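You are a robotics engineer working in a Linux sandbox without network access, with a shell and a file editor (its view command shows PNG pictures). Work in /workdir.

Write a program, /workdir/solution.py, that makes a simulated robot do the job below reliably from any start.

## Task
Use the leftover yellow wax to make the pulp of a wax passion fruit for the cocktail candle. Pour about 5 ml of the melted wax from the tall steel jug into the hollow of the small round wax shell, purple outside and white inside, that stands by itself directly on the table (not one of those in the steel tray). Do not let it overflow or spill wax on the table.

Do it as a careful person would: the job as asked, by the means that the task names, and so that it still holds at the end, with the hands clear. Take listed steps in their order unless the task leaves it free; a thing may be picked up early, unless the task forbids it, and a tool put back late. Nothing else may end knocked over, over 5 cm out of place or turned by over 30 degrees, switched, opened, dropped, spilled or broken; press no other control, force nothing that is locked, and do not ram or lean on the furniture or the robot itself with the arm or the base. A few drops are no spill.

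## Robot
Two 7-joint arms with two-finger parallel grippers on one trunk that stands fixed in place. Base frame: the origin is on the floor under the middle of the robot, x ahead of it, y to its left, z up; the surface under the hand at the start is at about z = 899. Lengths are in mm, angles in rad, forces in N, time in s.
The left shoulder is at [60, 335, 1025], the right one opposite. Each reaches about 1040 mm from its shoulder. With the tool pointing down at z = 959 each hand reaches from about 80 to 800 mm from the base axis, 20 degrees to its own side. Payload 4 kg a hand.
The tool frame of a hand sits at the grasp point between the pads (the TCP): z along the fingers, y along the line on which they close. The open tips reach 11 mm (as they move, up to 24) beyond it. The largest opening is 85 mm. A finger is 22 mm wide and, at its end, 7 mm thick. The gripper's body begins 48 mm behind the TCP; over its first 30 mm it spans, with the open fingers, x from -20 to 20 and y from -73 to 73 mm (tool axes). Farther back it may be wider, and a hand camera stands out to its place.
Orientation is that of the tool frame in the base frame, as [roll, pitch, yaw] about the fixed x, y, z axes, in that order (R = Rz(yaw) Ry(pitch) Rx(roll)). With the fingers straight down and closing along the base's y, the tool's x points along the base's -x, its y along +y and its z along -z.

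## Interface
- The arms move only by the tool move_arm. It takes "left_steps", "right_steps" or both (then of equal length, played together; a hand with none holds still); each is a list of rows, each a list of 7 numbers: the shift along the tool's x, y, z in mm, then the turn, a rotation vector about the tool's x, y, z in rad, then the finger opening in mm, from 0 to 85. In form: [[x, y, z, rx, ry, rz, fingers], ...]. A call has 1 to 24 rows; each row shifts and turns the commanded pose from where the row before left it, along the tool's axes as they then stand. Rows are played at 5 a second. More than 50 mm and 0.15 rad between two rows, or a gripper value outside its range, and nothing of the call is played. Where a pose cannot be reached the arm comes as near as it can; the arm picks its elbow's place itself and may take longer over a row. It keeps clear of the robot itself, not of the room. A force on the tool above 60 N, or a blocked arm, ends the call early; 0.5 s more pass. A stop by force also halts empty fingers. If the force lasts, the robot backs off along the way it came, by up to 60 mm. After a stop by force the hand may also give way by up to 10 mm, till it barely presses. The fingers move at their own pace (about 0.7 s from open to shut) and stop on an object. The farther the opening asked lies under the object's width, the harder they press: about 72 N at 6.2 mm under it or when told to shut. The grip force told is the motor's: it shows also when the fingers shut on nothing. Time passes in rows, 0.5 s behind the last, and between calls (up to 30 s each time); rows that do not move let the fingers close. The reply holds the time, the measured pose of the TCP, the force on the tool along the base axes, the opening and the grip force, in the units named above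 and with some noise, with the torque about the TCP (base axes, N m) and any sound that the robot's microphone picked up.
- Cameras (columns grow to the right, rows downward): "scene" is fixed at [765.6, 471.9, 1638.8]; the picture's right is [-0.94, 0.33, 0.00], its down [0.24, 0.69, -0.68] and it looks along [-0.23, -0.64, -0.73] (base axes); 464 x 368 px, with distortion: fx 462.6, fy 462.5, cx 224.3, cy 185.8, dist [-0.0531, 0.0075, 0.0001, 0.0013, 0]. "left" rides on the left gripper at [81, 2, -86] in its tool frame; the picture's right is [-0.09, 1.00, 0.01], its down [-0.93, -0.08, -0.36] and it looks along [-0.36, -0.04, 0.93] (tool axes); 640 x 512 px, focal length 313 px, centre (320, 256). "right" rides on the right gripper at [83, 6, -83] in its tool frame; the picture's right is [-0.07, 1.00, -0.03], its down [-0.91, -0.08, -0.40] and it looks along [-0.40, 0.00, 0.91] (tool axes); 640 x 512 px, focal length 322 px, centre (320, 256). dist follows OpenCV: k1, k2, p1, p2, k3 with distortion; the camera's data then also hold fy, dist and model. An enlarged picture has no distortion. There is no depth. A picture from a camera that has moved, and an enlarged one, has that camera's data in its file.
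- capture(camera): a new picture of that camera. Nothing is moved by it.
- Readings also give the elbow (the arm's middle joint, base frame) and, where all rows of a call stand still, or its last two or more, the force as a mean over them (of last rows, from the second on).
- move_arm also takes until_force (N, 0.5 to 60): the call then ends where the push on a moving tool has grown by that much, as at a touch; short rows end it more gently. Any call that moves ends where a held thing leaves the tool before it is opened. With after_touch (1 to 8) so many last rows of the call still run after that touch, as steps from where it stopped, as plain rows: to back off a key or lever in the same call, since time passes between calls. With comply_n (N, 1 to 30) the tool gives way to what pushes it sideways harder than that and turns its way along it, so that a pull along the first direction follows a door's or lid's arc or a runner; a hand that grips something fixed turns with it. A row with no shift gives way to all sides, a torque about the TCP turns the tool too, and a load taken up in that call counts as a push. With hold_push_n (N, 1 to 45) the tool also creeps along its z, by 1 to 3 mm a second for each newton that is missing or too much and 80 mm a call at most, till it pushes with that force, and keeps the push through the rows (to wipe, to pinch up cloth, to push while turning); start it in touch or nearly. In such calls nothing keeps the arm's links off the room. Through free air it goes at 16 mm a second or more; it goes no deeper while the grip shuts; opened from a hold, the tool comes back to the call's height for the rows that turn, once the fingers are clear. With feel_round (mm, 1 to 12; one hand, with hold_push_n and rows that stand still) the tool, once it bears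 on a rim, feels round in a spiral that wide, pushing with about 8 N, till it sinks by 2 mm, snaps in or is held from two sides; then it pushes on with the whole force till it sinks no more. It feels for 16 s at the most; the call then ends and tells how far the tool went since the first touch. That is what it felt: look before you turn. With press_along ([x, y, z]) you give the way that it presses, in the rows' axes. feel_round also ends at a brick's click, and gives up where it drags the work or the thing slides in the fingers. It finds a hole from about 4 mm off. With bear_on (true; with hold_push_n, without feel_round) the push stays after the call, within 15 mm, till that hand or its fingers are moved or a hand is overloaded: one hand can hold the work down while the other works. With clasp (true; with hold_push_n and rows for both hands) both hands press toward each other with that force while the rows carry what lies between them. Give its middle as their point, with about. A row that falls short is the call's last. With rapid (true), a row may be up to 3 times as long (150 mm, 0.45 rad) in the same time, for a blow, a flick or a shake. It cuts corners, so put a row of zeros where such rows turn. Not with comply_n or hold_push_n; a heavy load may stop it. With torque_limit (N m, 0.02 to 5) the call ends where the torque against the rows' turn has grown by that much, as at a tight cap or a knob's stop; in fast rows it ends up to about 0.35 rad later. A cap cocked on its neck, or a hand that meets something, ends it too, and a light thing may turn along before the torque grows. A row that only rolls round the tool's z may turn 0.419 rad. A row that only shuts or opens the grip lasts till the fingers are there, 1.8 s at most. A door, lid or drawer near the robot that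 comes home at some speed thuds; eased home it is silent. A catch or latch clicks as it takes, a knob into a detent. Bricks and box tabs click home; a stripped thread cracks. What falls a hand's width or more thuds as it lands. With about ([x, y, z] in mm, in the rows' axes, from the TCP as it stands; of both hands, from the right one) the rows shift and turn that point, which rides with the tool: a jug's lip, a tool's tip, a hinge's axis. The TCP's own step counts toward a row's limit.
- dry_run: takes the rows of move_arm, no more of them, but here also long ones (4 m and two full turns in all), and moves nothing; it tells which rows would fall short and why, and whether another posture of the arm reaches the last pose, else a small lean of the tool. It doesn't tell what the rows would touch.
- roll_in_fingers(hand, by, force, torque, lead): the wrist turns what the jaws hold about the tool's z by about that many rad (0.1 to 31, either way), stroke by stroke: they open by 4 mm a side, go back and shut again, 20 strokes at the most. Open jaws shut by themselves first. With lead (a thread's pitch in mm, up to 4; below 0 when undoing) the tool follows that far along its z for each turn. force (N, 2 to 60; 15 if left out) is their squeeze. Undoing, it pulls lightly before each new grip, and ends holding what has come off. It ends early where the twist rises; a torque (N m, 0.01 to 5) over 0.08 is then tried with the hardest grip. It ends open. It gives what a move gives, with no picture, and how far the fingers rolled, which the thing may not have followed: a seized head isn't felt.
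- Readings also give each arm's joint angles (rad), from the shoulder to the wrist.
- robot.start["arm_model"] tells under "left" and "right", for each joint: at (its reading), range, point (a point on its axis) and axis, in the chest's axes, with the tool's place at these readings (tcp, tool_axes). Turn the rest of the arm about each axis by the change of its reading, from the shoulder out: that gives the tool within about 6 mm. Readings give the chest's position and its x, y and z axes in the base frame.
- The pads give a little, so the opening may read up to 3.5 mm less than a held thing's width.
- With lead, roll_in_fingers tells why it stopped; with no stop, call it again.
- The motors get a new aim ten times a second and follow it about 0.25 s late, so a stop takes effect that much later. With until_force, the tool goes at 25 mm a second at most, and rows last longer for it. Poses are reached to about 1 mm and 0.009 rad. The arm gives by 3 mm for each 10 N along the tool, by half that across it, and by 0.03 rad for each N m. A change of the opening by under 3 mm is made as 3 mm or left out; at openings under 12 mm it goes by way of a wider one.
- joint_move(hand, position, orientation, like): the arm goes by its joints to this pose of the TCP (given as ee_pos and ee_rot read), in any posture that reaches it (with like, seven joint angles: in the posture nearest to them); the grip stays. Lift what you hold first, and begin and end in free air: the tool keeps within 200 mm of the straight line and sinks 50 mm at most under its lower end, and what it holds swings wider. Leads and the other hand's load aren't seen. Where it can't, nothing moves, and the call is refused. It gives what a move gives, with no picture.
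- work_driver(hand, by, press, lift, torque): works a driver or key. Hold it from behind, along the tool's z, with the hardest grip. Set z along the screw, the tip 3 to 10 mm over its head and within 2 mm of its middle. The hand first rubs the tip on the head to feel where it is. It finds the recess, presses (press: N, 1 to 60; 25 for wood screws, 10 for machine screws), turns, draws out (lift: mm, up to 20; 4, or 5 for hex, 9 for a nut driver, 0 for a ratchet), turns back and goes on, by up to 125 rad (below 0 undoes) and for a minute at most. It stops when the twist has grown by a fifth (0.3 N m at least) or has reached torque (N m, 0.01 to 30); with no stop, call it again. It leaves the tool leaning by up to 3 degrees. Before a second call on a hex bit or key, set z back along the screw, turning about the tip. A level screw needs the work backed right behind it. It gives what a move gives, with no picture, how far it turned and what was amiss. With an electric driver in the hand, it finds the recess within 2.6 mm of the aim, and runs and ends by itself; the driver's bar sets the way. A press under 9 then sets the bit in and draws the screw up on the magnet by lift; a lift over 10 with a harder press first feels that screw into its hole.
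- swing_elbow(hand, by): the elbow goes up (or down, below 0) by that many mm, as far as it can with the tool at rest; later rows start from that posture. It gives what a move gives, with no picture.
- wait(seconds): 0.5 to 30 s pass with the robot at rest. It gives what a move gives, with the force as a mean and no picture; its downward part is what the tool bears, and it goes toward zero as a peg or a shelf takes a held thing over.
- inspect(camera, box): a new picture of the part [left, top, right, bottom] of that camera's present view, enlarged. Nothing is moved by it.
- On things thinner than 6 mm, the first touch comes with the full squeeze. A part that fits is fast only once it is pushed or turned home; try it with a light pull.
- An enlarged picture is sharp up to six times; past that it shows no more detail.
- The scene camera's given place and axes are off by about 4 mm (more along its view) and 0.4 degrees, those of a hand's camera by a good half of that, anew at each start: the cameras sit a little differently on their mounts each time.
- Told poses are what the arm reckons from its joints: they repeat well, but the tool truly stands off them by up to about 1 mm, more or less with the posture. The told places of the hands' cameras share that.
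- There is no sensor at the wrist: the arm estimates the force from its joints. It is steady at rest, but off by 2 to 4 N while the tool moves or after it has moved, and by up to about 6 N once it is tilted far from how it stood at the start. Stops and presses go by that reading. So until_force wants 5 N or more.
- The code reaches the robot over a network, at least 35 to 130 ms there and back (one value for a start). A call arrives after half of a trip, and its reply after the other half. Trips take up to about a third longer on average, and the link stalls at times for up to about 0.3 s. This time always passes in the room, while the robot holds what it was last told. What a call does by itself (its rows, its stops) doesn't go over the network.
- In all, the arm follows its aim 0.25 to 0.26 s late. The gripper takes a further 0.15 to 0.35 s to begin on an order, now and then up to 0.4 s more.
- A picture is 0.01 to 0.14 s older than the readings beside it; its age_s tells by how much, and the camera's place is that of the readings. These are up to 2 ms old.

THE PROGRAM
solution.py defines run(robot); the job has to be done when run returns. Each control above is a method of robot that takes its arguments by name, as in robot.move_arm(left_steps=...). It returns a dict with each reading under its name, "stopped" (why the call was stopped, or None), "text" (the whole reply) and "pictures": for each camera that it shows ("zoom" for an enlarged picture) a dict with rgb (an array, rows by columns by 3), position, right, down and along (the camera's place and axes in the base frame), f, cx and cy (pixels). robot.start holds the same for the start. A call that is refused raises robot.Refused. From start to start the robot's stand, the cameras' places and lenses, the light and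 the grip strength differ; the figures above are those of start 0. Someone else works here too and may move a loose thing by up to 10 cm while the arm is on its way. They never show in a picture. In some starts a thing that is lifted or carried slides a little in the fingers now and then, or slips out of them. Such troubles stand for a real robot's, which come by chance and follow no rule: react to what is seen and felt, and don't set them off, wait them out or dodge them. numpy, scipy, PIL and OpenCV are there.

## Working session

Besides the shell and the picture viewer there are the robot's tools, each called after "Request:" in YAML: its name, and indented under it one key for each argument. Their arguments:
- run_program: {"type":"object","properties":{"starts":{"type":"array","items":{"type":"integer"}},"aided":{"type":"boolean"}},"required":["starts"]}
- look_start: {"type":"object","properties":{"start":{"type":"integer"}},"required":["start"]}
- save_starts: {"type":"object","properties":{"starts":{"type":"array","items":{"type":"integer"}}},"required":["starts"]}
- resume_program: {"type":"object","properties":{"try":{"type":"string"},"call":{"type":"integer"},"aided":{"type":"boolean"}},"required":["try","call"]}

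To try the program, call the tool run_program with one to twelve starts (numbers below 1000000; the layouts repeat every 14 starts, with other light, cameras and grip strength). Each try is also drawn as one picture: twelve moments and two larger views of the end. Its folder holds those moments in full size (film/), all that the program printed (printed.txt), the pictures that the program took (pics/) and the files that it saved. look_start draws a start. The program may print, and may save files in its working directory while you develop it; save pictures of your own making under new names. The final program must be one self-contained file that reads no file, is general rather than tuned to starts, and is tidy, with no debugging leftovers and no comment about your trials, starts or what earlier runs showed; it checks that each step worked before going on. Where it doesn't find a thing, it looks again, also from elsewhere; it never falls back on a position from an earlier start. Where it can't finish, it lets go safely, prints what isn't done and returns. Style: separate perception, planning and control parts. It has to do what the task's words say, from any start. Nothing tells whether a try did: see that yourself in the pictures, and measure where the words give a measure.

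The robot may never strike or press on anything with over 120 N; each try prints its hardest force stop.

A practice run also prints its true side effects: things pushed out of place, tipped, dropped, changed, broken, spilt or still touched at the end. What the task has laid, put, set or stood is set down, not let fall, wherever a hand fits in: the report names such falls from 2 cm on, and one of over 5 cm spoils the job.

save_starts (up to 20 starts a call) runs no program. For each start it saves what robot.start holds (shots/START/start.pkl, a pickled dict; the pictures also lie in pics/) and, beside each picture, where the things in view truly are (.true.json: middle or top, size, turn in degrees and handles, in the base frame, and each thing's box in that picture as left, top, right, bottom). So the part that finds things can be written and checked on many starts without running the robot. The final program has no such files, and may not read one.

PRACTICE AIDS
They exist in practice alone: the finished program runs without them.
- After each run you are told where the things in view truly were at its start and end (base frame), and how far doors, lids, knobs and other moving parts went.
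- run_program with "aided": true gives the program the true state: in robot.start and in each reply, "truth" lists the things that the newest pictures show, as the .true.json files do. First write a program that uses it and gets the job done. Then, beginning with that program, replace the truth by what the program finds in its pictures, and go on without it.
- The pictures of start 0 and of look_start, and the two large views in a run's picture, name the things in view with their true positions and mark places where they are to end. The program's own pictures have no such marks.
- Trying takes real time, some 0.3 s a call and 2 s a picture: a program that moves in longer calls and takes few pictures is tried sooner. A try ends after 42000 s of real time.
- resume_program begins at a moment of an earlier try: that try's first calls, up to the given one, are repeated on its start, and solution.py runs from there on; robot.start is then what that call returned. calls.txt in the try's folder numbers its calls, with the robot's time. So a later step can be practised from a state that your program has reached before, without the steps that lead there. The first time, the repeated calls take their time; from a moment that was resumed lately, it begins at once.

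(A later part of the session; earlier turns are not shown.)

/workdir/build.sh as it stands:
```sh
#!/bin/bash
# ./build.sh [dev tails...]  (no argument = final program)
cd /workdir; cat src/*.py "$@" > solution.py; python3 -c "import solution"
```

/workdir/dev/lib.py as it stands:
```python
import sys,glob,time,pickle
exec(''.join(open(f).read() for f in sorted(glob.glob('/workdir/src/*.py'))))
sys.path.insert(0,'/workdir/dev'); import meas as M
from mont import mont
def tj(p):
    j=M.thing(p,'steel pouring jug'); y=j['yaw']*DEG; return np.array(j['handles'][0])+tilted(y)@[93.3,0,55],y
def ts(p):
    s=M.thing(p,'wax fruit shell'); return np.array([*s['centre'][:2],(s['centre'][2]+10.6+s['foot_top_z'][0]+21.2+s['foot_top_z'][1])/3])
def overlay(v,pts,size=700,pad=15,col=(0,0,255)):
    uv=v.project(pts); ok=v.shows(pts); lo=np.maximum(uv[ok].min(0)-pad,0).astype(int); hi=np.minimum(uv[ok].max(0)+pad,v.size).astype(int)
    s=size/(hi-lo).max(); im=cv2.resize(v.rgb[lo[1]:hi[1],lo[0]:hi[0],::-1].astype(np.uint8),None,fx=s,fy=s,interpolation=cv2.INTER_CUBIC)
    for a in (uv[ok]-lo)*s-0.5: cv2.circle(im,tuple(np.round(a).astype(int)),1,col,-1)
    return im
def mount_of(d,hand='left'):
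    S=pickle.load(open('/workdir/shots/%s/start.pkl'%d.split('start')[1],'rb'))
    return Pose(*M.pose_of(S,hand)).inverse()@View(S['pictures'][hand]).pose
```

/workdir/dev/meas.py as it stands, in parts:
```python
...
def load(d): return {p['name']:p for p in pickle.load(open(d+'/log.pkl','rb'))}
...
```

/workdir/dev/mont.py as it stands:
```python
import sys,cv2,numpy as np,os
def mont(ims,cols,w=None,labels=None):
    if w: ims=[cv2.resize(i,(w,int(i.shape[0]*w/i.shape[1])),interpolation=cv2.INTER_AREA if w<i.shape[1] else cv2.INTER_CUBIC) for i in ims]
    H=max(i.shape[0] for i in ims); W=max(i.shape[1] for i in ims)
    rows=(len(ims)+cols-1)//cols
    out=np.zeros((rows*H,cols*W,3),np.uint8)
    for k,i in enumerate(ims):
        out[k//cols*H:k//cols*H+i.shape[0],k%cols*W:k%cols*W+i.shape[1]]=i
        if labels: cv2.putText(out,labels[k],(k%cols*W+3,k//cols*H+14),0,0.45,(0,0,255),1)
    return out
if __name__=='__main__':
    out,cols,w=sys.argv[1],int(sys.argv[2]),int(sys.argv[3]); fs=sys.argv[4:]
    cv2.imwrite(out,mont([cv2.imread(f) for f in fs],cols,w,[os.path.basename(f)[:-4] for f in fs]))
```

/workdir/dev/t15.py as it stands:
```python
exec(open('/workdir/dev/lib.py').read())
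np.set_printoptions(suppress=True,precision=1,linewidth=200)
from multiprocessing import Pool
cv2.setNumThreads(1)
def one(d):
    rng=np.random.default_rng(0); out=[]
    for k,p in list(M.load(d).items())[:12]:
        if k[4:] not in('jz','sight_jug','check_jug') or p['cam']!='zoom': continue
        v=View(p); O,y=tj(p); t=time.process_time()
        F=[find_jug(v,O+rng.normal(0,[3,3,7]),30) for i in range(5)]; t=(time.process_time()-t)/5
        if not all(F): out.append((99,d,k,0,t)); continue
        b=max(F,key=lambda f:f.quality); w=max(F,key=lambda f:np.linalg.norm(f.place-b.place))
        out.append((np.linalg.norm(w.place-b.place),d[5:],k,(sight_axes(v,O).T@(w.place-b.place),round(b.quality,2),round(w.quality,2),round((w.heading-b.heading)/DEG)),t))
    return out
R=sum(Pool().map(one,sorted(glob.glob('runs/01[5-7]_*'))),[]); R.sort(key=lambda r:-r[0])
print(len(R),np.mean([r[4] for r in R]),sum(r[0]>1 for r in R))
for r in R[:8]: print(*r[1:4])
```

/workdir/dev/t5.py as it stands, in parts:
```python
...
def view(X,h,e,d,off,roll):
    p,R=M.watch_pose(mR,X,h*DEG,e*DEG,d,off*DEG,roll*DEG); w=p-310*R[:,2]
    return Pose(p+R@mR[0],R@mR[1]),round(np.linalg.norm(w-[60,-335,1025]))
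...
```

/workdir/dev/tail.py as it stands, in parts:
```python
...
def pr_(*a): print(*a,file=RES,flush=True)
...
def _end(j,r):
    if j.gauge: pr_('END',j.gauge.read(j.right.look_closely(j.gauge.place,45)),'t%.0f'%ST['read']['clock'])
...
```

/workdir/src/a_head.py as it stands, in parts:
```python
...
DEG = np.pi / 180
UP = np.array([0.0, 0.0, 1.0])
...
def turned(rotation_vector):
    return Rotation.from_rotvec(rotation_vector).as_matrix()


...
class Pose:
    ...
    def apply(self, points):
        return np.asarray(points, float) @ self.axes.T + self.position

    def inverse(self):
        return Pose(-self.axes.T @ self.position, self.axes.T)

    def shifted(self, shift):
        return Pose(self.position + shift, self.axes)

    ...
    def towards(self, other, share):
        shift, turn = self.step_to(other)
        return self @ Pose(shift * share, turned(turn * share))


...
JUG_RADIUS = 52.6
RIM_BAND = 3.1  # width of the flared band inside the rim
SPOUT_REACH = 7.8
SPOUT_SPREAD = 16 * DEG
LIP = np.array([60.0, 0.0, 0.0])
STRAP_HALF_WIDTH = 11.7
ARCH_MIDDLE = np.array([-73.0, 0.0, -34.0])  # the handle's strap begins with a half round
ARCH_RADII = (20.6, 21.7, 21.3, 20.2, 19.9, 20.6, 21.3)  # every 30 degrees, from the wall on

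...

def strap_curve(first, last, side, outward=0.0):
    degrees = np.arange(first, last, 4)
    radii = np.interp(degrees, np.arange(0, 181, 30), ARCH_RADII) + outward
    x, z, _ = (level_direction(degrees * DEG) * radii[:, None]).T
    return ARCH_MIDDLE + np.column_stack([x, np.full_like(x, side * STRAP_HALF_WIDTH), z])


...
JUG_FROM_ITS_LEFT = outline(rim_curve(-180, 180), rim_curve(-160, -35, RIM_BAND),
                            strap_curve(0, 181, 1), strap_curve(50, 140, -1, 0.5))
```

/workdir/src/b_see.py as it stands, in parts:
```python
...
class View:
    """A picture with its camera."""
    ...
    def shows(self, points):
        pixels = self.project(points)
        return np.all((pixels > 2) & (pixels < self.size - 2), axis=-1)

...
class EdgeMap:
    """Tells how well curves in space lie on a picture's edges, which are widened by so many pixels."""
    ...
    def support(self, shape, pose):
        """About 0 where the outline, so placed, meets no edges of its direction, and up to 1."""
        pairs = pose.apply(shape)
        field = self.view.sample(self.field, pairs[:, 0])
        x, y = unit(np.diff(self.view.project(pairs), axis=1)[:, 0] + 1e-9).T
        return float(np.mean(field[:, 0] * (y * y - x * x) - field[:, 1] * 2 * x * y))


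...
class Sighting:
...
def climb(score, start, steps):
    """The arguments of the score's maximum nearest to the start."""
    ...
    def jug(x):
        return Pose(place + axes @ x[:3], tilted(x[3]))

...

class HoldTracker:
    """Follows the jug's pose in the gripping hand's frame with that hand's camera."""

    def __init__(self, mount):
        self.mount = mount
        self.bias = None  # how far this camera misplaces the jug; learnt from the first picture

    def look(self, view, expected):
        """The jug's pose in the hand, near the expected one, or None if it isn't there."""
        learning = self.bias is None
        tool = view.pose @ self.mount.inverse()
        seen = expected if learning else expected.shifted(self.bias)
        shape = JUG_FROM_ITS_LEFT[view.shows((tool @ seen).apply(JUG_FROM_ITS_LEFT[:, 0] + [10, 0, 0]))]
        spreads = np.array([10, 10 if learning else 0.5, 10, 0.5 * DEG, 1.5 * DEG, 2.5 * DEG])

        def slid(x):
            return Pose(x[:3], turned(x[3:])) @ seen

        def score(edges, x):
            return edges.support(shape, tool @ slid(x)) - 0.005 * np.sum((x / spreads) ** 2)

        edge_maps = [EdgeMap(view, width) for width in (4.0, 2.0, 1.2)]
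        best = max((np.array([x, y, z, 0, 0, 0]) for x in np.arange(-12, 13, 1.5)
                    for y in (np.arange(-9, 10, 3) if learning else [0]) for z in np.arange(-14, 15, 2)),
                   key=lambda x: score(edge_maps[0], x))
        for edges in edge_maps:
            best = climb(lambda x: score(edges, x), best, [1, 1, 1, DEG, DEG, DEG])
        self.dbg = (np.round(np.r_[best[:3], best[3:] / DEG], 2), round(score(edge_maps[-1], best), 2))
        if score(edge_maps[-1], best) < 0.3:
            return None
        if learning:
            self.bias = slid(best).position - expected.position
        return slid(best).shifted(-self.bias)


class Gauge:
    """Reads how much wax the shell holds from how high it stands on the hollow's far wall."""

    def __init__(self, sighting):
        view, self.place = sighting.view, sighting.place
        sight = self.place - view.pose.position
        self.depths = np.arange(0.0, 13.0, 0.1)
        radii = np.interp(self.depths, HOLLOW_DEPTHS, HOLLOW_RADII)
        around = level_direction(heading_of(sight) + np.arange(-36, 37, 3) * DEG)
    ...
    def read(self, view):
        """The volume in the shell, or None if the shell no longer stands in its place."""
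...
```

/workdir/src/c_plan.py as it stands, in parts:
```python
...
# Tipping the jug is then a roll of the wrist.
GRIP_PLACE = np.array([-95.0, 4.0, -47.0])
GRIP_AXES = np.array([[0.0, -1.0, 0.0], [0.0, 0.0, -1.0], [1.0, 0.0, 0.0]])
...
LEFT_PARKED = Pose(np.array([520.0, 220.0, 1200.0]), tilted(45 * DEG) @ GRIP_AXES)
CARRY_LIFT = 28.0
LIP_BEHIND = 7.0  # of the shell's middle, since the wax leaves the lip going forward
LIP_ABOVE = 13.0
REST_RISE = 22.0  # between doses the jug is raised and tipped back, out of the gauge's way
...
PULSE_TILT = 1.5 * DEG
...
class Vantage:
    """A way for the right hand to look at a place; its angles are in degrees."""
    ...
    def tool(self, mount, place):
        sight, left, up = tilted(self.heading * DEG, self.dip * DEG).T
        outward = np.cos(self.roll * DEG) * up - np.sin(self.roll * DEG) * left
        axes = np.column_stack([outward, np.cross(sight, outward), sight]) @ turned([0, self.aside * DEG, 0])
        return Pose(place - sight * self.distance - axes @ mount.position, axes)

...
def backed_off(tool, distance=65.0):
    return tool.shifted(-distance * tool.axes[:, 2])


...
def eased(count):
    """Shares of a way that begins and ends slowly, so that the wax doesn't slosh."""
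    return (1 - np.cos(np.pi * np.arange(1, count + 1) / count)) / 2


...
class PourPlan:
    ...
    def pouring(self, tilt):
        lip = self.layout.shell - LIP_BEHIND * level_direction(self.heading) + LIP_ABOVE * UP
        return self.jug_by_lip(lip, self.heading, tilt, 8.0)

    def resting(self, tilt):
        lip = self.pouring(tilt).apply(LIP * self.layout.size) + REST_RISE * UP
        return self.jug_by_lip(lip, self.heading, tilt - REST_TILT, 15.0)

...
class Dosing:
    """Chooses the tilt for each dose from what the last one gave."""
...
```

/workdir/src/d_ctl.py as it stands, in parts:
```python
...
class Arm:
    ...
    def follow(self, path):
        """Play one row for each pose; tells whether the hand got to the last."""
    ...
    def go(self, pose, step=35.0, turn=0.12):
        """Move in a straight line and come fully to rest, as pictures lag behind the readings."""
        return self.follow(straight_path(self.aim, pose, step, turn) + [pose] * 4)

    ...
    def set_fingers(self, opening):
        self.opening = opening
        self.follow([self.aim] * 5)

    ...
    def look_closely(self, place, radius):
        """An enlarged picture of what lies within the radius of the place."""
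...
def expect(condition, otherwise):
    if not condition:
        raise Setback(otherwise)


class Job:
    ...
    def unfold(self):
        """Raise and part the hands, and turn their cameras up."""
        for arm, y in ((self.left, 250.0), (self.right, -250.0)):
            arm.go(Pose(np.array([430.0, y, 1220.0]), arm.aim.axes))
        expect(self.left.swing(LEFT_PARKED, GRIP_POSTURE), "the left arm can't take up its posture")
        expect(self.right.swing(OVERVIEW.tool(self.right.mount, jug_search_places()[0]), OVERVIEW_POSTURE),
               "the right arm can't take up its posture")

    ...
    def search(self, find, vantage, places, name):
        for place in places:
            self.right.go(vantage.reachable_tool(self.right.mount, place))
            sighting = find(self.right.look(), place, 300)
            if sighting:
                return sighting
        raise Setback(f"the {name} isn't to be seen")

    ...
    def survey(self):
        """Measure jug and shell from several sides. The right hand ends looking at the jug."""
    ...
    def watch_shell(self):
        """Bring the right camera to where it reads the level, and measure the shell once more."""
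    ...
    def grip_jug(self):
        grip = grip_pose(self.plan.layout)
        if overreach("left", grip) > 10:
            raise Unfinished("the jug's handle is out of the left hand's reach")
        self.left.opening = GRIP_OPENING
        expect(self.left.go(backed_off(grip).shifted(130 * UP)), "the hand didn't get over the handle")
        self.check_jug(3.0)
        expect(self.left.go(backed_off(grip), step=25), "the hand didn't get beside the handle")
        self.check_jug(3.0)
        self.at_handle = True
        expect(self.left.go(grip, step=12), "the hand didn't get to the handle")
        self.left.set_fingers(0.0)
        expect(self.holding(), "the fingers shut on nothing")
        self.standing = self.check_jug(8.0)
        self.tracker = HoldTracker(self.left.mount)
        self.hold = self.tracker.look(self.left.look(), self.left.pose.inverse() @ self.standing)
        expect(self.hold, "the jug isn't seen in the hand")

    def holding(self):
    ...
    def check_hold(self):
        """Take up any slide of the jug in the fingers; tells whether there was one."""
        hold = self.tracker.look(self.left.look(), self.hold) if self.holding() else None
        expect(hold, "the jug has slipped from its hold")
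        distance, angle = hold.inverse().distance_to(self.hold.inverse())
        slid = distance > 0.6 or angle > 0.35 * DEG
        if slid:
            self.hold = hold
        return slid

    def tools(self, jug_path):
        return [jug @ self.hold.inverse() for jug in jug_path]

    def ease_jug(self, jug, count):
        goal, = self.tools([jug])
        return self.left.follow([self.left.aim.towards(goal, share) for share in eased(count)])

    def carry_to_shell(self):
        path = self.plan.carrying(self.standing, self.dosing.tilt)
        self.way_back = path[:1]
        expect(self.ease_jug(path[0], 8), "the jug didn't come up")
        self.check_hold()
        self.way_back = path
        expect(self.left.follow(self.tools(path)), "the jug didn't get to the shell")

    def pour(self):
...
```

```bash
cd /workdir && python3 - <<'E'
s=open('src/a_head.py').read()
s=s.replace("RIM_BAND = 3.1","RIM_BAND = 2.9").replace("SPOUT_REACH = 7.8","SPOUT_REACH = 8.1").replace("[-73.0, 0.0, -34.0]","[-72.1, 0.0, -33.4]")
s=s.replace("(20.6, 21.7, 21.3, 20.2, 19.9, 20.6, 21.3)","(20.3, 21.5, 21.1, 20.0, 19.7, 20.4, 21.0)")
s=s.replace("side, outward=0.0)","side)").replace(" + outward","").replace("strap_curve(50, 140, -1, 0.5)","strap_curve(50, 140, -1)")
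open('src/a_head.py','w').write(s)
s=open('src/c_plan.py').read()
s=s.replace("[-95.0, 4.0, -47.0]","[-94.0, 4.0, -46.0]").replace("LIP_ABOVE = 13.0","LIP_ABOVE = 6.0").replace("LIP_BEHIND = 7.0","LIP_BEHIND = 6.0").replace("tilt, 8.0)","tilt, 6.0)")
open('src/c_plan.py','w').write(s)
E
OMP_NUM_THREADS=1 python3 dev/t15.py | head -4
cat > dev/x3.py <<'E'


def _do(self):
    self.unfold(); self.survey(); self.grip_jug(); self.watch_shell(); self.carry_to_shell()
    Dosing.WANTED=WANT(self.plan.layout.shell)
    self.pour()
    self.left.follow(self.tools(self.way_back[::-1]))
    _end(self,None)
    self.left.go(self.left.aim.shifted([-40,0,150]),step=12); self.left.go(LEFT_PARKED.shifted([-30,120,0]),step=12)
    S=self.plan.layout.shell; R=self.right
    def T(dip,roll,p): return Pose(np.array(p,float),Vantage(25,dip,0,0,roll).tool(R.mount,S).axes)
    R.opening=65
    g=T(55,0,S+6*UP)
    R.go(backed_off(g).shifted(100*UP))
    def dump(): R.look_closely(S,70)
    dump()
    R.go(backed_off(g)); R.go(g,step=12); R.set_fingers(35); pr_('w',R.width)
    R.go(g.shifted(60*UP),step=10); p=[740,-110,1120]
    R.go(T(55,0,p),step=15); R.go(T(10,0,p)); R.go(T(10,-150,p)); self.robot.wait(seconds=8)
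    R.go(T(10,0,p)); R.go(T(55,0,p))
    def dump(): R.look()
    dump()
Job.do=_do
Dosing.FIRST_TILT=79*DEG
def WANT(s): return 3.3 if s[1]<3 else 4.0
E
./build.sh dev/tail.py dev/x3.py
```

```text
54 0.36721471929259253 0
015_start33 002_jz (array([-0.1,  0.1, -0.4]), 0.6, 0.59, 0)
015_start35 002_jz (array([ 0. , -0.1,  0.3]), 0.58, 0.58, 0)
015_start33 007_jz (array([-0. , -0.1,  0.3]), 0.64, 0.63, 0)
```

Request:
run_program:
  starts: [4,12]
  aided: true

```text
start 4: the program ran to its end; ended at 233 s after 115 calls; force stops 0; side effects: spilled 6 ml or g; shell was pushed out of place; pot is still touched; shell is still touched; something was spilt; picture: runs/018_start4/film.png
truly, at the start (base frame, mm): steel pouring jug middle [666.0, -97.0, 985.0], turned 29.0 degrees; wax fruit shell middle [783.0, -7.0, 918.0], turned -94.0 degrees; waxy teaspoon middle [513.0, -222.0, 913.0], turned 16.0 degrees; cardboard wick holder middle [797.0, 134.0, 1073.0], turned -112.0 degrees; cocktail glass candle middle [794.0, 134.0, 1010.0], turned -112.0 degrees; kitchen scale middle [650.0, 463.0, 916.0], turned -48.0 degrees
truly, at the end (base frame, mm): steel pouring jug middle [542.0, 388.0, 1165.0], turned 45.0 degrees; wax fruit shell middle [741.0, -110.0, 1105.0], turned -94.0 degrees; garland stem middle [911.0, -124.0, 937.0], turned to -0.0 degrees (shut 0.0, open 70.0); cardboard wick holder middle [797.0, 134.0, 1073.0], turned -112.0 degrees; garland stem middle [902.0, -195.0, 932.0], turned to 0.1 degrees (shut 0.0, open 70.0); silk flower garland middle [905.0, -48.0, 932.0], turned -94.0 degrees; cocktail glass candle middle [794.0, 134.0, 1010.0], turned -112.0 degrees; garland stem middle [897.0, -273.0, 937.0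], turned to -0.0 degrees (shut 0.0, open 70.0); garland stem middle [919.0, 30.0, 936.0], turned to 0.0 degrees (shut 0.0, open 70.0); waxy teaspoon middle [513.0, -222.0, 913.0], turned 16.0 degrees; garland stem middle [882.0, -339.0, 932.0], turned to 0.6 degrees (shut 0.0, open 70.0); garland stem middle [918.0, 114.0, 933.0], turned to 0.4 degrees (shut 0.0, open 70.0); garland stem middle [888.0, -426.0, 939.0], turned to -0.0 degrees (shut 0.0, open 70.0); garland stem middle [935.0, 195.0, 932.0], turned to 0.0 degrees (shut 0.0, open 70.0)
truly, parts that move: kitchen scale tare button slides from 0 (shut) to 2 (open) mm: -0 at the start, -0 to -0 on the way, -0 at the end; garland stem turns from 0 (shut) to 70 (open) degrees: -0 at the start, -0 to -0 on the way, -0 at the end; garland stem turns from 0 (shut) to 70 (open) degrees: 0.1 at the start, 0.1 to 0.1 on the way, 0.1 at the end; garland stem turns from 0 (shut) to 70 (open) degrees: 0 at the start, 0 to 0 on the way, 0 at the end; garland stem turns from 0 (shut) to 70 (open) degrees: -0 at the start, -0 to -0 on the way, -0 at the end; garland stem turns from 0 (shut) to 70 (open) degrees: 0.6 at the start, 0.6 to 0.6 on the way, 0.6 at the end; garland stem turns from 0 (shut) to 70 (open) degrees: 0.4 at the start, 0.4 to 0.4 on the way, 0.4 at the end; garland stem turns from 0 (shut) to 70 (open) degrees: 0 at the start, 0 to 0 on the way, 0 at the end
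Poured about 4.0 ml of wax into the shell and put the jug back.

start 12: the program ran to its end; ended at 237 s after 121 calls; force stops 0; side effects: spilled 6 ml or g; shell was pushed out of place; pot is still touched; shell is still touched; something was spilt; picture: runs/018_start12/film.png
truly, at the start (base frame, mm): steel pouring jug middle [663.0, -78.0, 982.0], turned 37.0 degrees; wax fruit shell middle [768.0, 12.0, 915.0], turned -98.0 degrees; waxy teaspoon middle [620.0, -175.0, 912.0], turned 2.0 degrees
truly, at the end (base frame, mm): steel pouring jug middle [548.0, 388.0, 1166.0], turned 44.0 degrees; wax fruit shell middle [741.0, -110.0, 1101.0], turned -98.0 degrees; garland stem middle [899.0, -120.0, 934.0], turned to -0.0 degrees (shut 0.0, open 70.0); waxy teaspoon middle [620.0, -175.0, 912.0], turned 2.0 degrees; garland stem middle [891.0, -189.0, 929.0], turned to 0.0 degrees (shut 0.0, open 70.0); silk flower garland middle [893.0, -45.0, 929.0], turned -94.0 degrees; cardboard wick holder middle [862.0, 129.0, 1071.0], turned -86.0 degrees; garland stem middle [887.0, -267.0, 934.0], turned to -0.0 degrees (shut 0.0, open 70.0); cocktail glass candle middle [860.0, 128.0, 1007.0], turned -86.0 degrees; garland stem middle [907.0, 32.0, 933.0], turned to 0.0 degrees (shut 0.0, open 70.0); garland stem middle [872.0, -331.0, 929.0], turned to 0.6 degrees (shut 0.0, open 70.0); garland stem middle [905.0, 115.0, 930.0], turned to 0.3 degrees (shut 0.0, open 70.0); kitchen scale middle [637.0, 495.0, 913.0], turned -112.0 degrees; garland stem middle [878.0, -417.0, 936.0], turned to -0.0 degrees (shut 0.0, open 70.0); garland stem middle [922.0, 195.0, 929.0], turned to 0.0 degrees (shut 0.0, open 70.0); garland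 stem middle [875.0, -493.0, 929.0], turned to -0.0 degrees (shut 0.0, open 70.0)
truly, parts that move: kitchen scale tare button slides from 0 (shut) to 2 (open) mm: -0 at the start, -0 to -0 on the way, -0 at the end; garland stem turns from 0 (shut) to 70 (open) degrees: -0 at the start, -0 to -0 on the way, -0 at the end; garland stem turns from 0 (shut) to 70 (open) degrees: 0 at the start, 0 to 0 on the way, 0 at the end; garland stem turns from 0 (shut) to 70 (open) degrees: 0 at the start, 0 to 0 on the way, 0 at the end; garland stem turns from 0 (shut) to 70 (open) degrees: -0 at the start, -0 to -0 on the way, -0 at the end; garland stem turns from 0 (shut) to 70 (open) degrees: 0.3 at the start, 0.3 to 0.3 on the way, 0.3 at the end; garland stem turns from 0 (shut) to 70 (open) degrees: 0.6 at the start, 0.6 to 0.6 on the way, 0.6 at the end; garland stem turns from 0 (shut) to 70 (open) degrees: 0 at the start, 0 to 0 on the way, 0 at the end
Poured about 4.3 ml of wax into the shell and put the jug back.
```

```bash
cd /workdir && cat > dev/sum.py <<'E'
import sys,re,pickle,cv2,os
sys.path.insert(0,'/workdir/dev')
from mont import mont
ims=[];names=[]
for d in sys.argv[2:]:
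    print('##',d); P=[]
    def flush():
        if P:
            k=max(0,next((i for i,p in enumerate(P) if float(p[1])>0),len(P))-1)
            print('  P(%d)'%len(P),' '.join('%s:%s'%p for p in P[k:])); P.clear()
    for l in open(d+'/res.txt'):
        l=l.rstrip()
        if l.startswith('P '): P.append(tuple(l.split()[1:3]))
        elif l.startswith('hold True'):
            v=eval(re.search(r' d (\[.*?\])',l).group(1))
            if P or max(map(abs,v))>1.8: flush(); print('  slide',v,l.split(']')[3][:6])
        elif l.startswith('check_jug'):
            v=[float(x) for x in l[11:-1].split()]
            if max(map(abs,v))>2.5: print(' ',l)
        elif l.startswith('layout'):
            if float(l.split('misfit')[1].split()[0])>3.2: print(' ',l[:130])
        elif l.startswith(('!!','EXC','END','logerr','>>')): flush(); print(' ',l[:170])
    flush()
    for p in pickle.load(open(d+'/log.pkl','rb')):
        if re.search(sys.argv[1],p['name']): ims.append(p['rgb'][:,:,::-1].copy()); names.append(d.split('start')[1]+' '+p['name'])
if ims: n=min(len(ims),4 if len(ims)>6 else 3); cv2.imwrite('/workdir/view/a.png',mont(ims,n,350 if n==4 else 420,names))
E
python3 dev/sum.py 'dump|_end' runs/018*
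```

```text
## runs/018_start12
  P(2) 79.00:0.00
  slide [0.18, 0.09, -0.26, -0.51, 0.01, -0.34]  0.61 
  P(1) 79.00:0.00
  slide [0.18, 0.09, -0.25, -0.34, -0.03, -0.25]  0.61 
  P(15) 81.80:0.00 82.15:0.32 82.29:1.35 82.27:1.78 82.38:2.48 82.44:3.18 82.40:4.31
  END 4.132870162256025 t180
## runs/018_start4
  P(6) 80.05:0.00 80.40:0.19
  slide [-0.03, 0.03, 0.33, 0.17, 0.36, -0.04]  0.52 
  P(1) 80.20:0.21
  slide [-0.01, 0.03, -0.32, 0.02, -0.31, 0.24]  0.53 
  P(1) 80.15:0.37
  slide [-0.11, -0.08, 0.54, 0.23, 0.29, -0.1]  0.52 
  P(1) 79.95:0.70
  slide [0.02, -0.02, -0.4, -0.34, -0.33, 0.07]  0.53 
  P(8) 79.69:1.09 79.81:1.09 80.02:1.35 80.17:1.49 80.35:1.68 80.52:2.28 80.54:2.80 80.51:3.96
  END 4.075325606916693 t175
```

View /workdir/view/a.png

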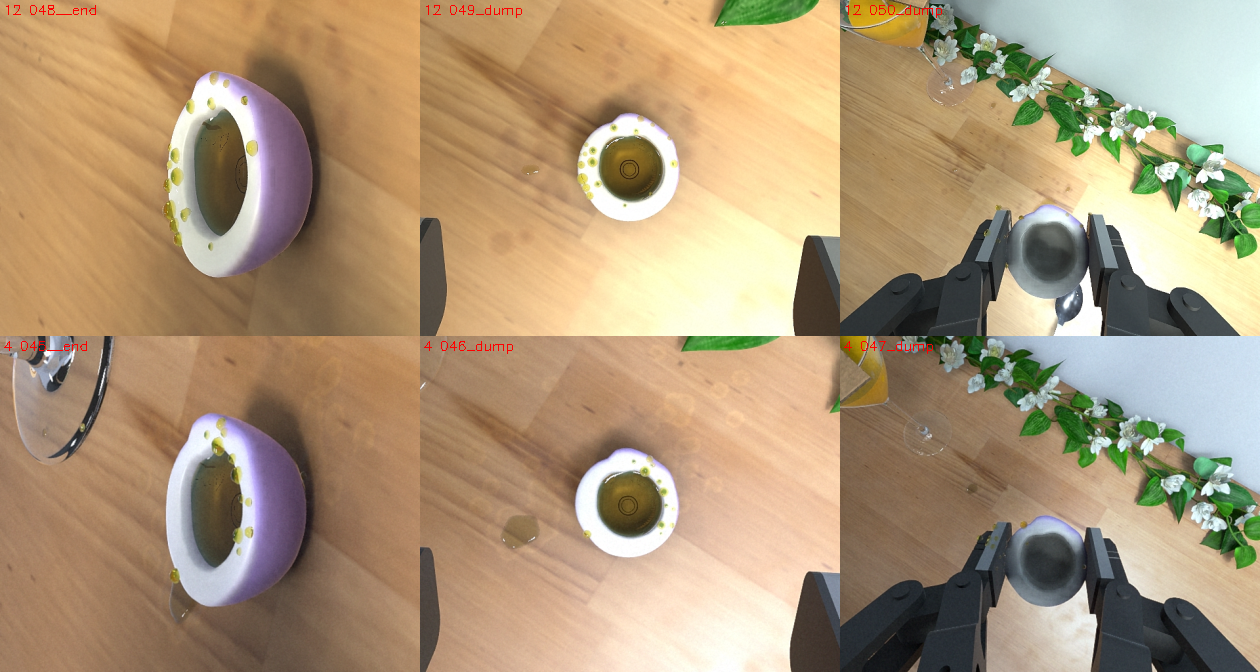

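```bash
cd /workdir
grep hold runs/018_start12/res.txt | cut -c1-140| head -8; grep hold runs/018_start4/res.txt | cut -c1-140| head -5;  grep 'hold False' runs/017_start12/res.txt | cut -c1-140| head -4
cat > dev/t17.py <<'E'
exec(open('/workdir/dev/lib.py').read())
np.set_printoptions(suppress=True,precision=1,linewidth=200)
ims=[]
for d in sys.argv[1:]:
    tr=HoldTracker(mount_of(d)); h=Pose(GRIP_PLACE,GRIP_AXES).inverse(); n=0
    for k,p in M.load(d).items():
        if k[4:] not in('grip_jug','check_hold') or n>2: continue
        v=View(p); h=tr.look(v,h); n+=1
        print(d,k,h.inverse().position,Rotation.from_matrix(GRIP_AXES@h.axes).as_rotvec()/DEG,tr.dbg[1],tr.bias)
        if n!=2: ims.append(overlay(v,(v.pose@tr.mount.inverse()@h.shifted(tr.bias)).apply(JUG_FROM_ITS_LEFT[:,0]),690,20))
cv2.imwrite('view/a.png',mont(ims,2))
E
python3 dev/t17.py runs/017_start12 runs/018_start12
```

```text
hold None [-93.6   4.  -45.4] [-0.6 -0.3 -0. ] d [-1.77, -2.38, 0.97, -0.17, 0.62, 0.41] 0.59 w 2.7 true [-1.3 -0.6 -0. ]
hold False [-93.6   4.  -45.4] [-0.6 -0.3 -0. ] d [0.05, 0.12, -0.27, -0.01, -0.08, -0.26] 0.53 w 2.7 true [-1.   0.   0.1]
hold True [-93.5   3.6 -45.6] [-0.1 -0.3 -0.5] d [0.25, 0.07, -0.39, -0.43, -0.47, -0.03] 0.62 w 2.7 true [-1.9 -0.3  1. ]
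hold True [-93.4   3.4 -45.8] [-0.1  0.  -1. ] d [0.18, 0.09, -0.26, -0.51, 0.01, -0.34] 0.61 w 2.7 true [-1.8 -0.8  0.4]
hold True [-93.3   3.1 -46. ] [-0.1  0.3 -1.3] d [0.18, 0.09, -0.25, -0.34, -0.03, -0.25] 0.61 w 2.7 true [-1.5 -0.9  1.2]
hold False [-93.3   3.1 -46. ] [-0.1  0.3 -1.3] d [0.04, 0.06, 0.06, -0.07, 0.24, -0.14] 0.62 w 2.7 true [-1.6 -0.5  1.6]
hold False [-93.3   3.1 -46. ] [-0.1  0.3 -1.3] d [0.05, 0.05, 0.01, -0.02, 0.16, -0.08] 0.62 w 2.7 true [-2.  -0.1  1.7]
hold False [-93.3   3.1 -46. ] [-0.1  0.3 -1.3] d [0.12, 0.06, -0.12, 0.02, 0.14, -0.05] 0.62 w 2.7 true [-1.1 -0.1  1.2]
hold None [-93.9   4.9 -46.7] [-0.5 -0.1  0. ] d [0.92, -0.37, -0.0, -0.08, 0.48, 0.09] 0.56 w 2.7 true [-0.4  0.1 -0.3]
hold True [-93.8   4.  -46.7] [ 0.   0.2 -0.3] d [0.03, 0.14, -0.9, -0.35, -0.5, -0.29] 0.56 w 2.7 true [-1.  -0.5  0.3]
hold True [-93.7   3.5 -47.3] [ 0.2 -0.  -0.4] d [0.62, 0.09, -0.51, -0.03, -0.22, 0.23] 0.53 w 2.7 true [-0.1 -1.2  0.2]
hold False [-93.7   3.5 -47.3] [ 0.2 -0.  -0.4] d [-0.04, -0.02, 0.1, -0.1, 0.08, 0.08] 0.53 w 2.7 true [-0.4 -1.8  0.6]
hold False [-93.7   3.5 -47.3] [ 0.2 -0.  -0.4] d [0.07, 0.05, -0.08, 0.29, 0.04, 0.09] 0.52 w 3.2 true [ 0.2 -2.   0.7]
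hold False [-93.6   3.5 -45.8] [ 0.4 -0.9 -0.8] d [0.07, 0.04, -0.12, 0.02, -0.02, 0.03] 0.58 w 3.2 true [1.5 0.4 2.5]
hold False [-93.6   3.5 -45.8] [ 0.4 -0.9 -0.8] d [0.05, 0.04, -0.15, 0.01, -0.04, 0.04] 0.57 w 3.2 true [ 1. -0.  3.]
hold False [-93.6   3.5 -45.8] [ 0.4 -0.9 -0.8] d [0.03, 0.02, -0.19, -0.32, -0.04, -0.04] 0.57 w 3.2 true [1.2 0.3 2.7]
hold False [-93.6   3.5 -45.8] [ 0.4 -0.9 -0.8] d [0.02, 0.03, -0.14, -0.03, -0.02, 0.02] 0.57 w 3.2 true [1.7 0.4 3.2]
runs/017_start12 010_grip_jug [-94.4   4.1 -45.2] [-0.3 -0.5 -0.1] 0.58 [ 2.2 -1.3  2.8]
runs/017_start12 012_check_hold [-94.4   4.  -45.3] [-0.5  0.5 -0.2] 0.56 [ 2.2 -1.3  2.8]
runs/017_start12 013_check_hold [-94.2   3.5 -45.7] [-0.1 -0.3 -0.3] 0.58 [ 2.2 -1.3  2.8]
runs/018_start12 010_grip_jug [-94.1   4.2 -45.7] [-0.6 -0.2 -0.2] 0.59 [-1.3 -1.4  0.5]
runs/018_start12 012_check_hold [-94.    3.9 -45.7] [-0.5  0.  -0.2] 0.53 [-1.3 -1.4  0.5]
runs/018_start12 013_check_hold [-94.    3.7 -46. ] [-0.1 -0.2 -0.6] 0.62 [-1.3 -1.4  0.5]
```

View /workdir/view/a.png

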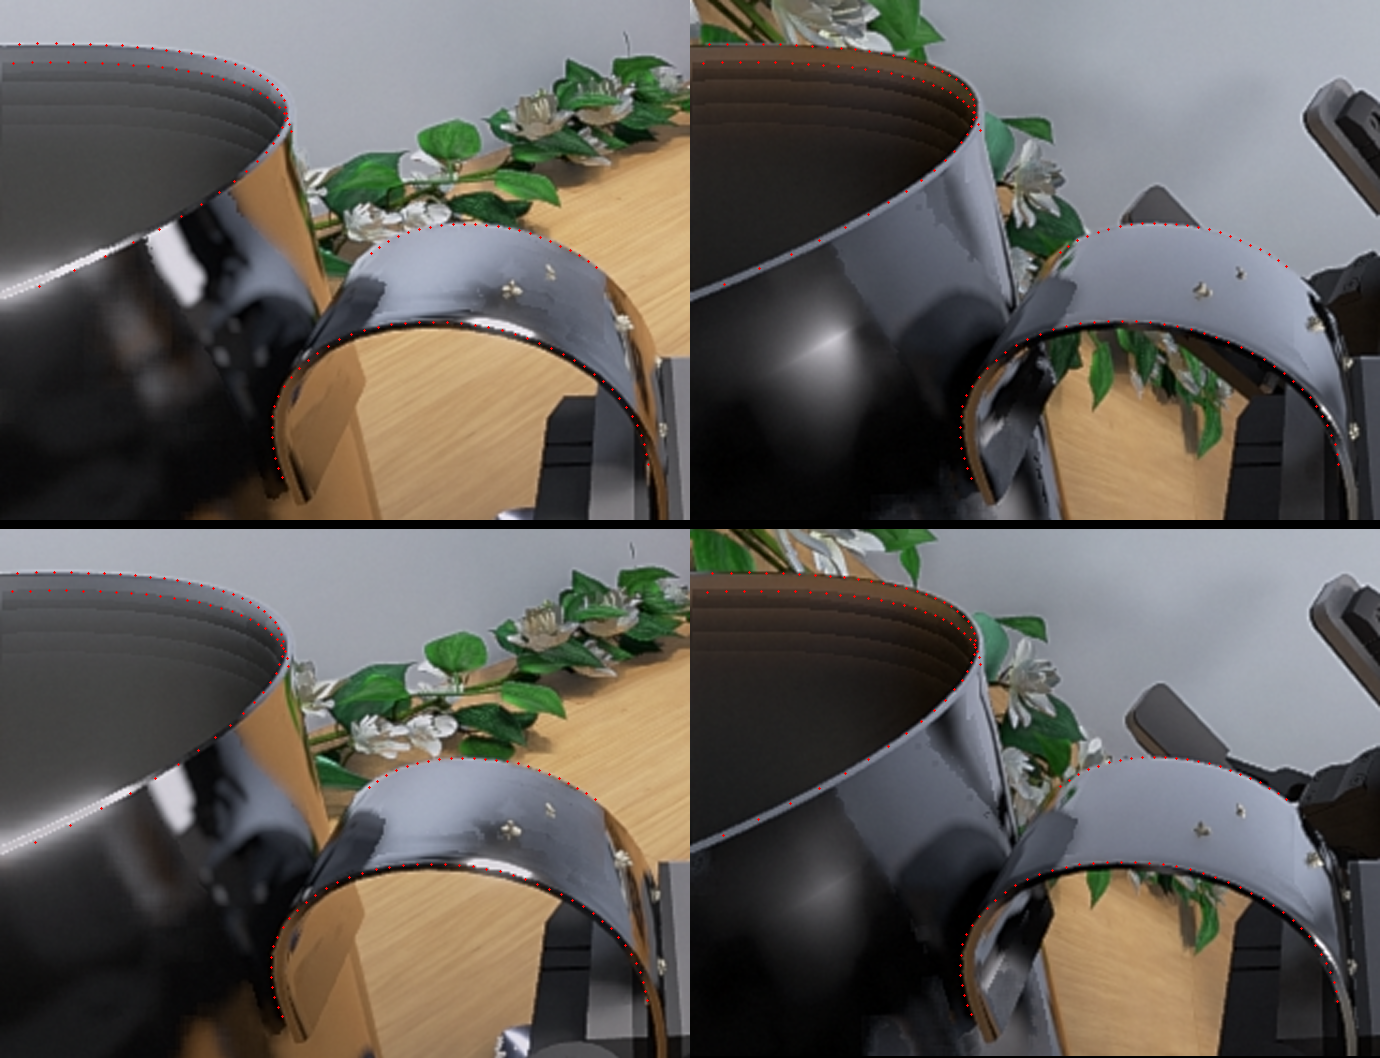

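```bash
cd /workdir && python3 - <<'E'
s=open('src/b_see.py').read()
old=s[s.index("class HoldTracker"):s.index("class Gauge")]
new='''class HoldTracker:
    """Follows the jug's pose in the gripping hand's frame with that hand's camera."""
    # The pads keep the strap from shifting along the tool's y and from turning about its x.
    SPREADS = np.array([20, 0.5, 20, 0.3 * DEG, 2 * DEG, 4 * DEG])
    WIDTHS = (4.0, 2.0)

    def __init__(self, mount, view, hold):
        """The hold is known in this first view, which tells how far the camera misplaces the jug."""
        self.mount = mount
        self.shape = JUG_FROM_ITS_LEFT[view.shows((self.tool(view) @ hold).apply(JUG_FROM_ITS_LEFT[:, 0] + [10, 0, 0]))]
        self.first = self.fit(view, hold, self.SPREADS * [1, 40, 1, 1, 0.3, 0.2], np.arange(-9, 10, 3))
        self.bias = self.first and self.first.position - hold.position

    def tool(self, view):
        return view.pose @ self.mount.inverse()

    def fit(self, view, near, spreads, sideways):
        tool = self.tool(view)

        def slid(x):
            return Pose(x[:3], turned(x[3:])) @ near

        def score(edges, x):
            return edges.support(self.shape, tool @ slid(x)) - 0.005 * np.sum((x / spreads) ** 2)

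        edge_maps = [EdgeMap(view, width) for width in self.WIDTHS]
        best = max((np.array([x, y, z, 0, 0, 0]) for x in np.arange(-15, 16, 1.5) for y in sideways
                    for z in np.arange(-16, 17, 2)), key=lambda x: score(edge_maps[0], x))
        for edges in edge_maps:
            best = climb(lambda x: score(edges, x), best, [1, 1, 1, DEG, DEG, DEG])
        self.dbg = (np.round(np.r_[best[:3], best[3:] / DEG], 2), round(score(edge_maps[-1], best), 2))
        return slid(best) if score(edge_maps[-1], best) > 0.25 else None

    def look(self, view):
        """The jug's pose in the hand, or None if it isn't near where it was gripped."""
        seen = self.first and self.fit(view, self.first, self.SPREADS, [0])
        return seen and seen.shifted(-self.bias)


'''
open('src/b_see.py','w').write(s.replace(old,new))
E
cat > dev/t17.py <<'E'
exec(open('/workdir/dev/lib.py').read())
np.set_printoptions(suppress=True,precision=2,linewidth=200)
from multiprocessing import Pool
cv2.setNumThreads(1)
def one(a):
    d,W=a; HoldTracker.WIDTHS=W
    V=[View(p) for k,p in M.load(d).items() if k[4:] in('grip_jug','check_hold')][:16]
    tr=HoldTracker(mount_of(d),V[0],Pose(GRIP_PLACE,GRIP_AXES).inverse()); R=[]
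    for v in V:
        h=tr.look(v); R.append(np.r_[h.apply(LIP)-Pose(GRIP_PLACE,GRIP_AXES).inverse().apply(LIP),Rotation.from_matrix(GRIP_AXES@h.axes).as_rotvec()/DEG,tr.dbg[1]])
    R=np.array(R); return d[5:],R[0,4:5],R[2:].mean(0),np.ptp(R[2:],axis=0)[:6]
for W in((4,2,1.2),(4,2),(4,2.8)):
    print(W)
    for r in Pool().map(one,[(d,W) for d in sorted(glob.glob('runs/01[378]_*'))]): print(*r)
E
OMP_NUM_THREADS=1 python3 dev/t17.py
```

```text
(4, 2, 1.2)
013_start20 [-0.13] [ 0.18 -0.15  0.11 -0.14 -0.13 -0.04  0.57] [0.86 0.39 0.64 0.41 0.32 0.15]
013_start24 [0.22] [-2.26 -0.9   0.23  0.06  0.87 -0.06  0.53] [0.9  0.34 0.71 0.36 0.37 0.22]
017_start12 [-0.42] [ 0.85  0.13  0.09 -0.04 -0.5  -0.19  0.56] [3.51 1.13 0.94 0.73 1.23 0.28]
017_start4 [0.1] [-0.03 -0.08 -0.09  0.31  0.11 -0.14  0.52] [2.42 0.59 0.74 0.78 0.75 0.24]
018_start12 [-0.23] [ 0.84  0.1   0.36 -0.17 -0.49 -0.18  0.6 ] [0.61 0.21 0.79 0.24 0.25 0.19]
018_start4 [-0.06] [ 0.76  0.18 -0.37  0.06 -0.23 -0.01  0.52] [0.86 0.35 0.82 0.54 0.32 0.24]
(4, 2)
013_start20 [-0.09] [-0.15 -0.15  0.13 -0.17  0.05 -0.02  0.49] [0.81 0.28 0.24 0.15 0.33 0.06]
013_start24 [0.2] [-2.42 -0.9   0.18  0.13  0.96 -0.04  0.47] [0.93 0.39 0.28 0.22 0.41 0.07]
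017_start12 [-0.35] [ 0.64  0.1   0.2   0.   -0.43 -0.14  0.49] [3.08 0.98 0.64 0.56 1.08 0.11]
017_start4 [0.1] [-0.46 -0.19 -0.05  0.14  0.27 -0.07  0.46] [1.69 0.41 0.47 0.41 0.46 0.09]
018_start12 [-0.2] [ 0.58  0.07  0.42 -0.06 -0.39 -0.15  0.53] [0.29 0.13 0.31 0.11 0.14 0.09]
018_start4 [0.02] [ 0.21 -0.01 -0.06 -0.02 -0.02 -0.04  0.46] [0.48 0.18 0.45 0.15 0.2  0.11]
(4, 2.8)
013_start20 [0.06] [-0.67 -0.26  0.17 -0.11  0.31  0.    0.43] [0.71 0.29 0.24 0.14 0.31 0.03]
013_start24 [0.35] [-2.67 -0.93  0.12  0.22  1.13 -0.02  0.41] [0.81 0.34 0.21 0.11 0.38 0.03]
017_start12 [-0.25] [ 0.51  0.14  0.04  0.09 -0.3  -0.09  0.44] [2.71 0.81 0.59 0.39 0.96 0.06]
017_start4 [0.16] [-0.92 -0.33 -0.11  0.06  0.5  -0.02  0.41] [1.33 0.31 0.4  0.49 0.36 0.05]
018_start12 [-0.2] [ 0.27  0.06  0.39  0.05 -0.2  -0.11  0.47] [0.65 0.18 0.28 0.32 0.29 0.04]
018_start4 [0.12] [-0.17 -0.11 -0.03 -0.01  0.18 -0.01  0.41] [0.42 0.19 0.21 0.15 0.16 0.03]
```

```bash
cd /workdir && python3 - <<'E'
s=open('src/d_ctl.py').read()
s=s.replace('''        self.tracker = HoldTracker(self.left.mount)
        self.hold = self.tracker.look(self.left.look(), self.left.pose.inverse() @ self.standing)
        expect(self.hold, "the jug isn't seen in the hand")
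''','''        self.hold = self.left.pose.inverse() @ self.standing
        self.tracker = HoldTracker(self.left.mount, self.left.look(), self.hold)
        expect(self.tracker.first, "the jug isn't seen in the hand")
''')
s=s.replace("self.tracker.look(self.left.look(), self.hold)","self.tracker.look(self.left.look())")
s=s.replace("distance > 0.6 or angle > 0.35 * DEG","distance > 0.8 or angle > 0.45 * DEG")
open('src/d_ctl.py','w').write(s)
E
cat > dev/x4.py <<'E'


_gd=Job.give_dose
def _give(self,tilt):
    if self.dosing.volume==0 and tilt<80.9*DEG: return _gd(self,tilt)
    brink, rest = self.plan.pouring(tilt - PULSE_TILT), self.plan.resting(tilt)
    self.ease_jug(brink, 6)
    self.left.follow(self.tools([self.plan.pouring(tilt - PULSE_TILT / 2)] + [self.plan.pouring(tilt)]))
    def flow(): self.right.look_closely(self.gauge.place+3*UP,32)
    for k in range(4): flow()
    self.left.follow(self.tools([brink]))
    flow(); flow()
    self.left.follow(self.tools([brink.towards(rest, share) for share in eased(5)] + [rest] * 2))
Job.give_dose=_give
def WANT(s): return 2.2
E
./build.sh dev/tail.py dev/x3.py dev/x4.py
```

```text
(no output)
```

Request:
run_program:
  starts: [12]
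  aided: true

```text
start 12: the program ran to its end; ended at 209 s after 149 calls; force stops 0; side effects: spilled 4 ml or g; shell was pushed out of place; pot is still touched; shell is still touched; something was spilt; picture: runs/019_start12/film.png
truly, at the start (base frame, mm): steel pouring jug middle [663.0, -78.0, 982.0], turned 37.0 degrees; wax fruit shell middle [768.0, 12.0, 915.0], turned -98.0 degrees; waxy teaspoon middle [620.0, -175.0, 912.0], turned 2.0 degrees
truly, at the end (base frame, mm): steel pouring jug middle [545.0, 388.0, 1166.0], turned 45.0 degrees; wax fruit shell middle [741.0, -111.0, 1102.0], turned -97.0 degrees; garland stem middle [899.0, -120.0, 934.0], turned to -0.0 degrees (shut 0.0, open 70.0); waxy teaspoon middle [620.0, -175.0, 912.0], turned 2.0 degrees; garland stem middle [891.0, -189.0, 929.0], turned to 0.0 degrees (shut 0.0, open 70.0); silk flower garland middle [893.0, -45.0, 929.0], turned -94.0 degrees; cardboard wick holder middle [862.0, 129.0, 1071.0], turned -86.0 degrees; garland stem middle [887.0, -267.0, 934.0], turned to -0.0 degrees (shut 0.0, open 70.0); cocktail glass candle middle [860.0, 128.0, 1007.0], turned -86.0 degrees; garland stem middle [907.0, 32.0, 933.0], turned to 0.0 degrees (shut 0.0, open 70.0); garland stem middle [872.0, -331.0, 929.0], turned to 0.6 degrees (shut 0.0, open 70.0); garland stem middle [905.0, 115.0, 930.0], turned to 0.3 degrees (shut 0.0, open 70.0); kitchen scale middle [637.0, 495.0, 913.0], turned -112.0 degrees; garland stem middle [878.0, -417.0, 936.0], turned to -0.0 degrees (shut 0.0, open 70.0); garland stem middle [922.0, 195.0, 929.0], turned to 0.0 degrees (shut 0.0, open 70.0); garland stem middle [875.0, -493.0, 929.0], turned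 to -0.0 degrees (shut 0.0, open 70.0)
truly, parts that move: kitchen scale tare button slides from 0 (shut) to 2 (open) mm: -0 at the start, -0 to -0 on the way, -0 at the end; garland stem turns from 0 (shut) to 70 (open) degrees: -0 at the start, -0 to -0 on the way, -0 at the end; garland stem turns from 0 (shut) to 70 (open) degrees: 0 at the start, 0 to 0 on the way, 0 at the end; garland stem turns from 0 (shut) to 70 (open) degrees: 0 at the start, 0 to 0 on the way, 0 at the end; garland stem turns from 0 (shut) to 70 (open) degrees: -0 at the start, -0 to -0 on the way, -0 at the end; garland stem turns from 0 (shut) to 70 (open) degrees: 0.3 at the start, 0.3 to 0.3 on the way, 0.3 at the end; garland stem turns from 0 (shut) to 70 (open) degrees: 0.6 at the start, 0.6 to 0.6 on the way, 0.6 at the end; garland stem turns from 0 (shut) to 70 (open) degrees: 0 at the start, 0 to 0 on the way, 0 at the end
Poured about 2.3 ml of wax into the shell and put the jug back.
```

```bash
cd /workdir && python3 dev/sum.py 'xx' runs/019*; grep '^P' runs/019*/res.txt | tail -7; python3 - <<'E'
import pickle,cv2,sys,numpy as np
sys.path.insert(0,'dev')
from mont import mont
L=pickle.load(open('runs/019_start12/log.pkl','rb'))
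L=[p for p in L if 'flow' in p['name'] or 'gauge' in p['name']][-28:]
cv2.imwrite('view/a.png',mont([np.rot90(p['rgb'][:,100:540,::-1],-1).copy() for p in L],7,260,[p['name'] for p in L]))
E
```

```text
## runs/019_start12
  P(10) 81.80:0.00
  slide [0.13, 0.03, -0.15, -0.07, -0.23, 0.08]  0.52 
  P(3) 81.75:1.35 81.58:1.93 81.54:2.33
  END 2.3785303828525906 t152
P 80.75 0.00 brink -0.24 [-5.2 -0.2  6.5] 0.99 [0.5 0. ] t105 025
P 81.10 0.00 brink -0.07 [-5.1  0.7  6.1] 0.99 [0.5 0. ] t111 033
P 81.45 0.00 brink -0.19 [-4.9  0.3  5.6] 0.99 [0.5 0. ] t118 041
P 81.80 0.00 brink -0.20 [-5.   0.6  6.8] 0.99 [0. 0.] t124 049
P 81.75 1.35 brink 0.04 [-4.6  1.3  6.1] 0.99 [0. 0.] t131 057
P 81.58 1.93 brink -0.02 [-5.   1.2  6.1] 0.99 [0. 0.] t137 065
P 81.54 2.33 brink -0.09 [-5.  -0.3  6.1] 0.99 [0. 0.] t144 073
```

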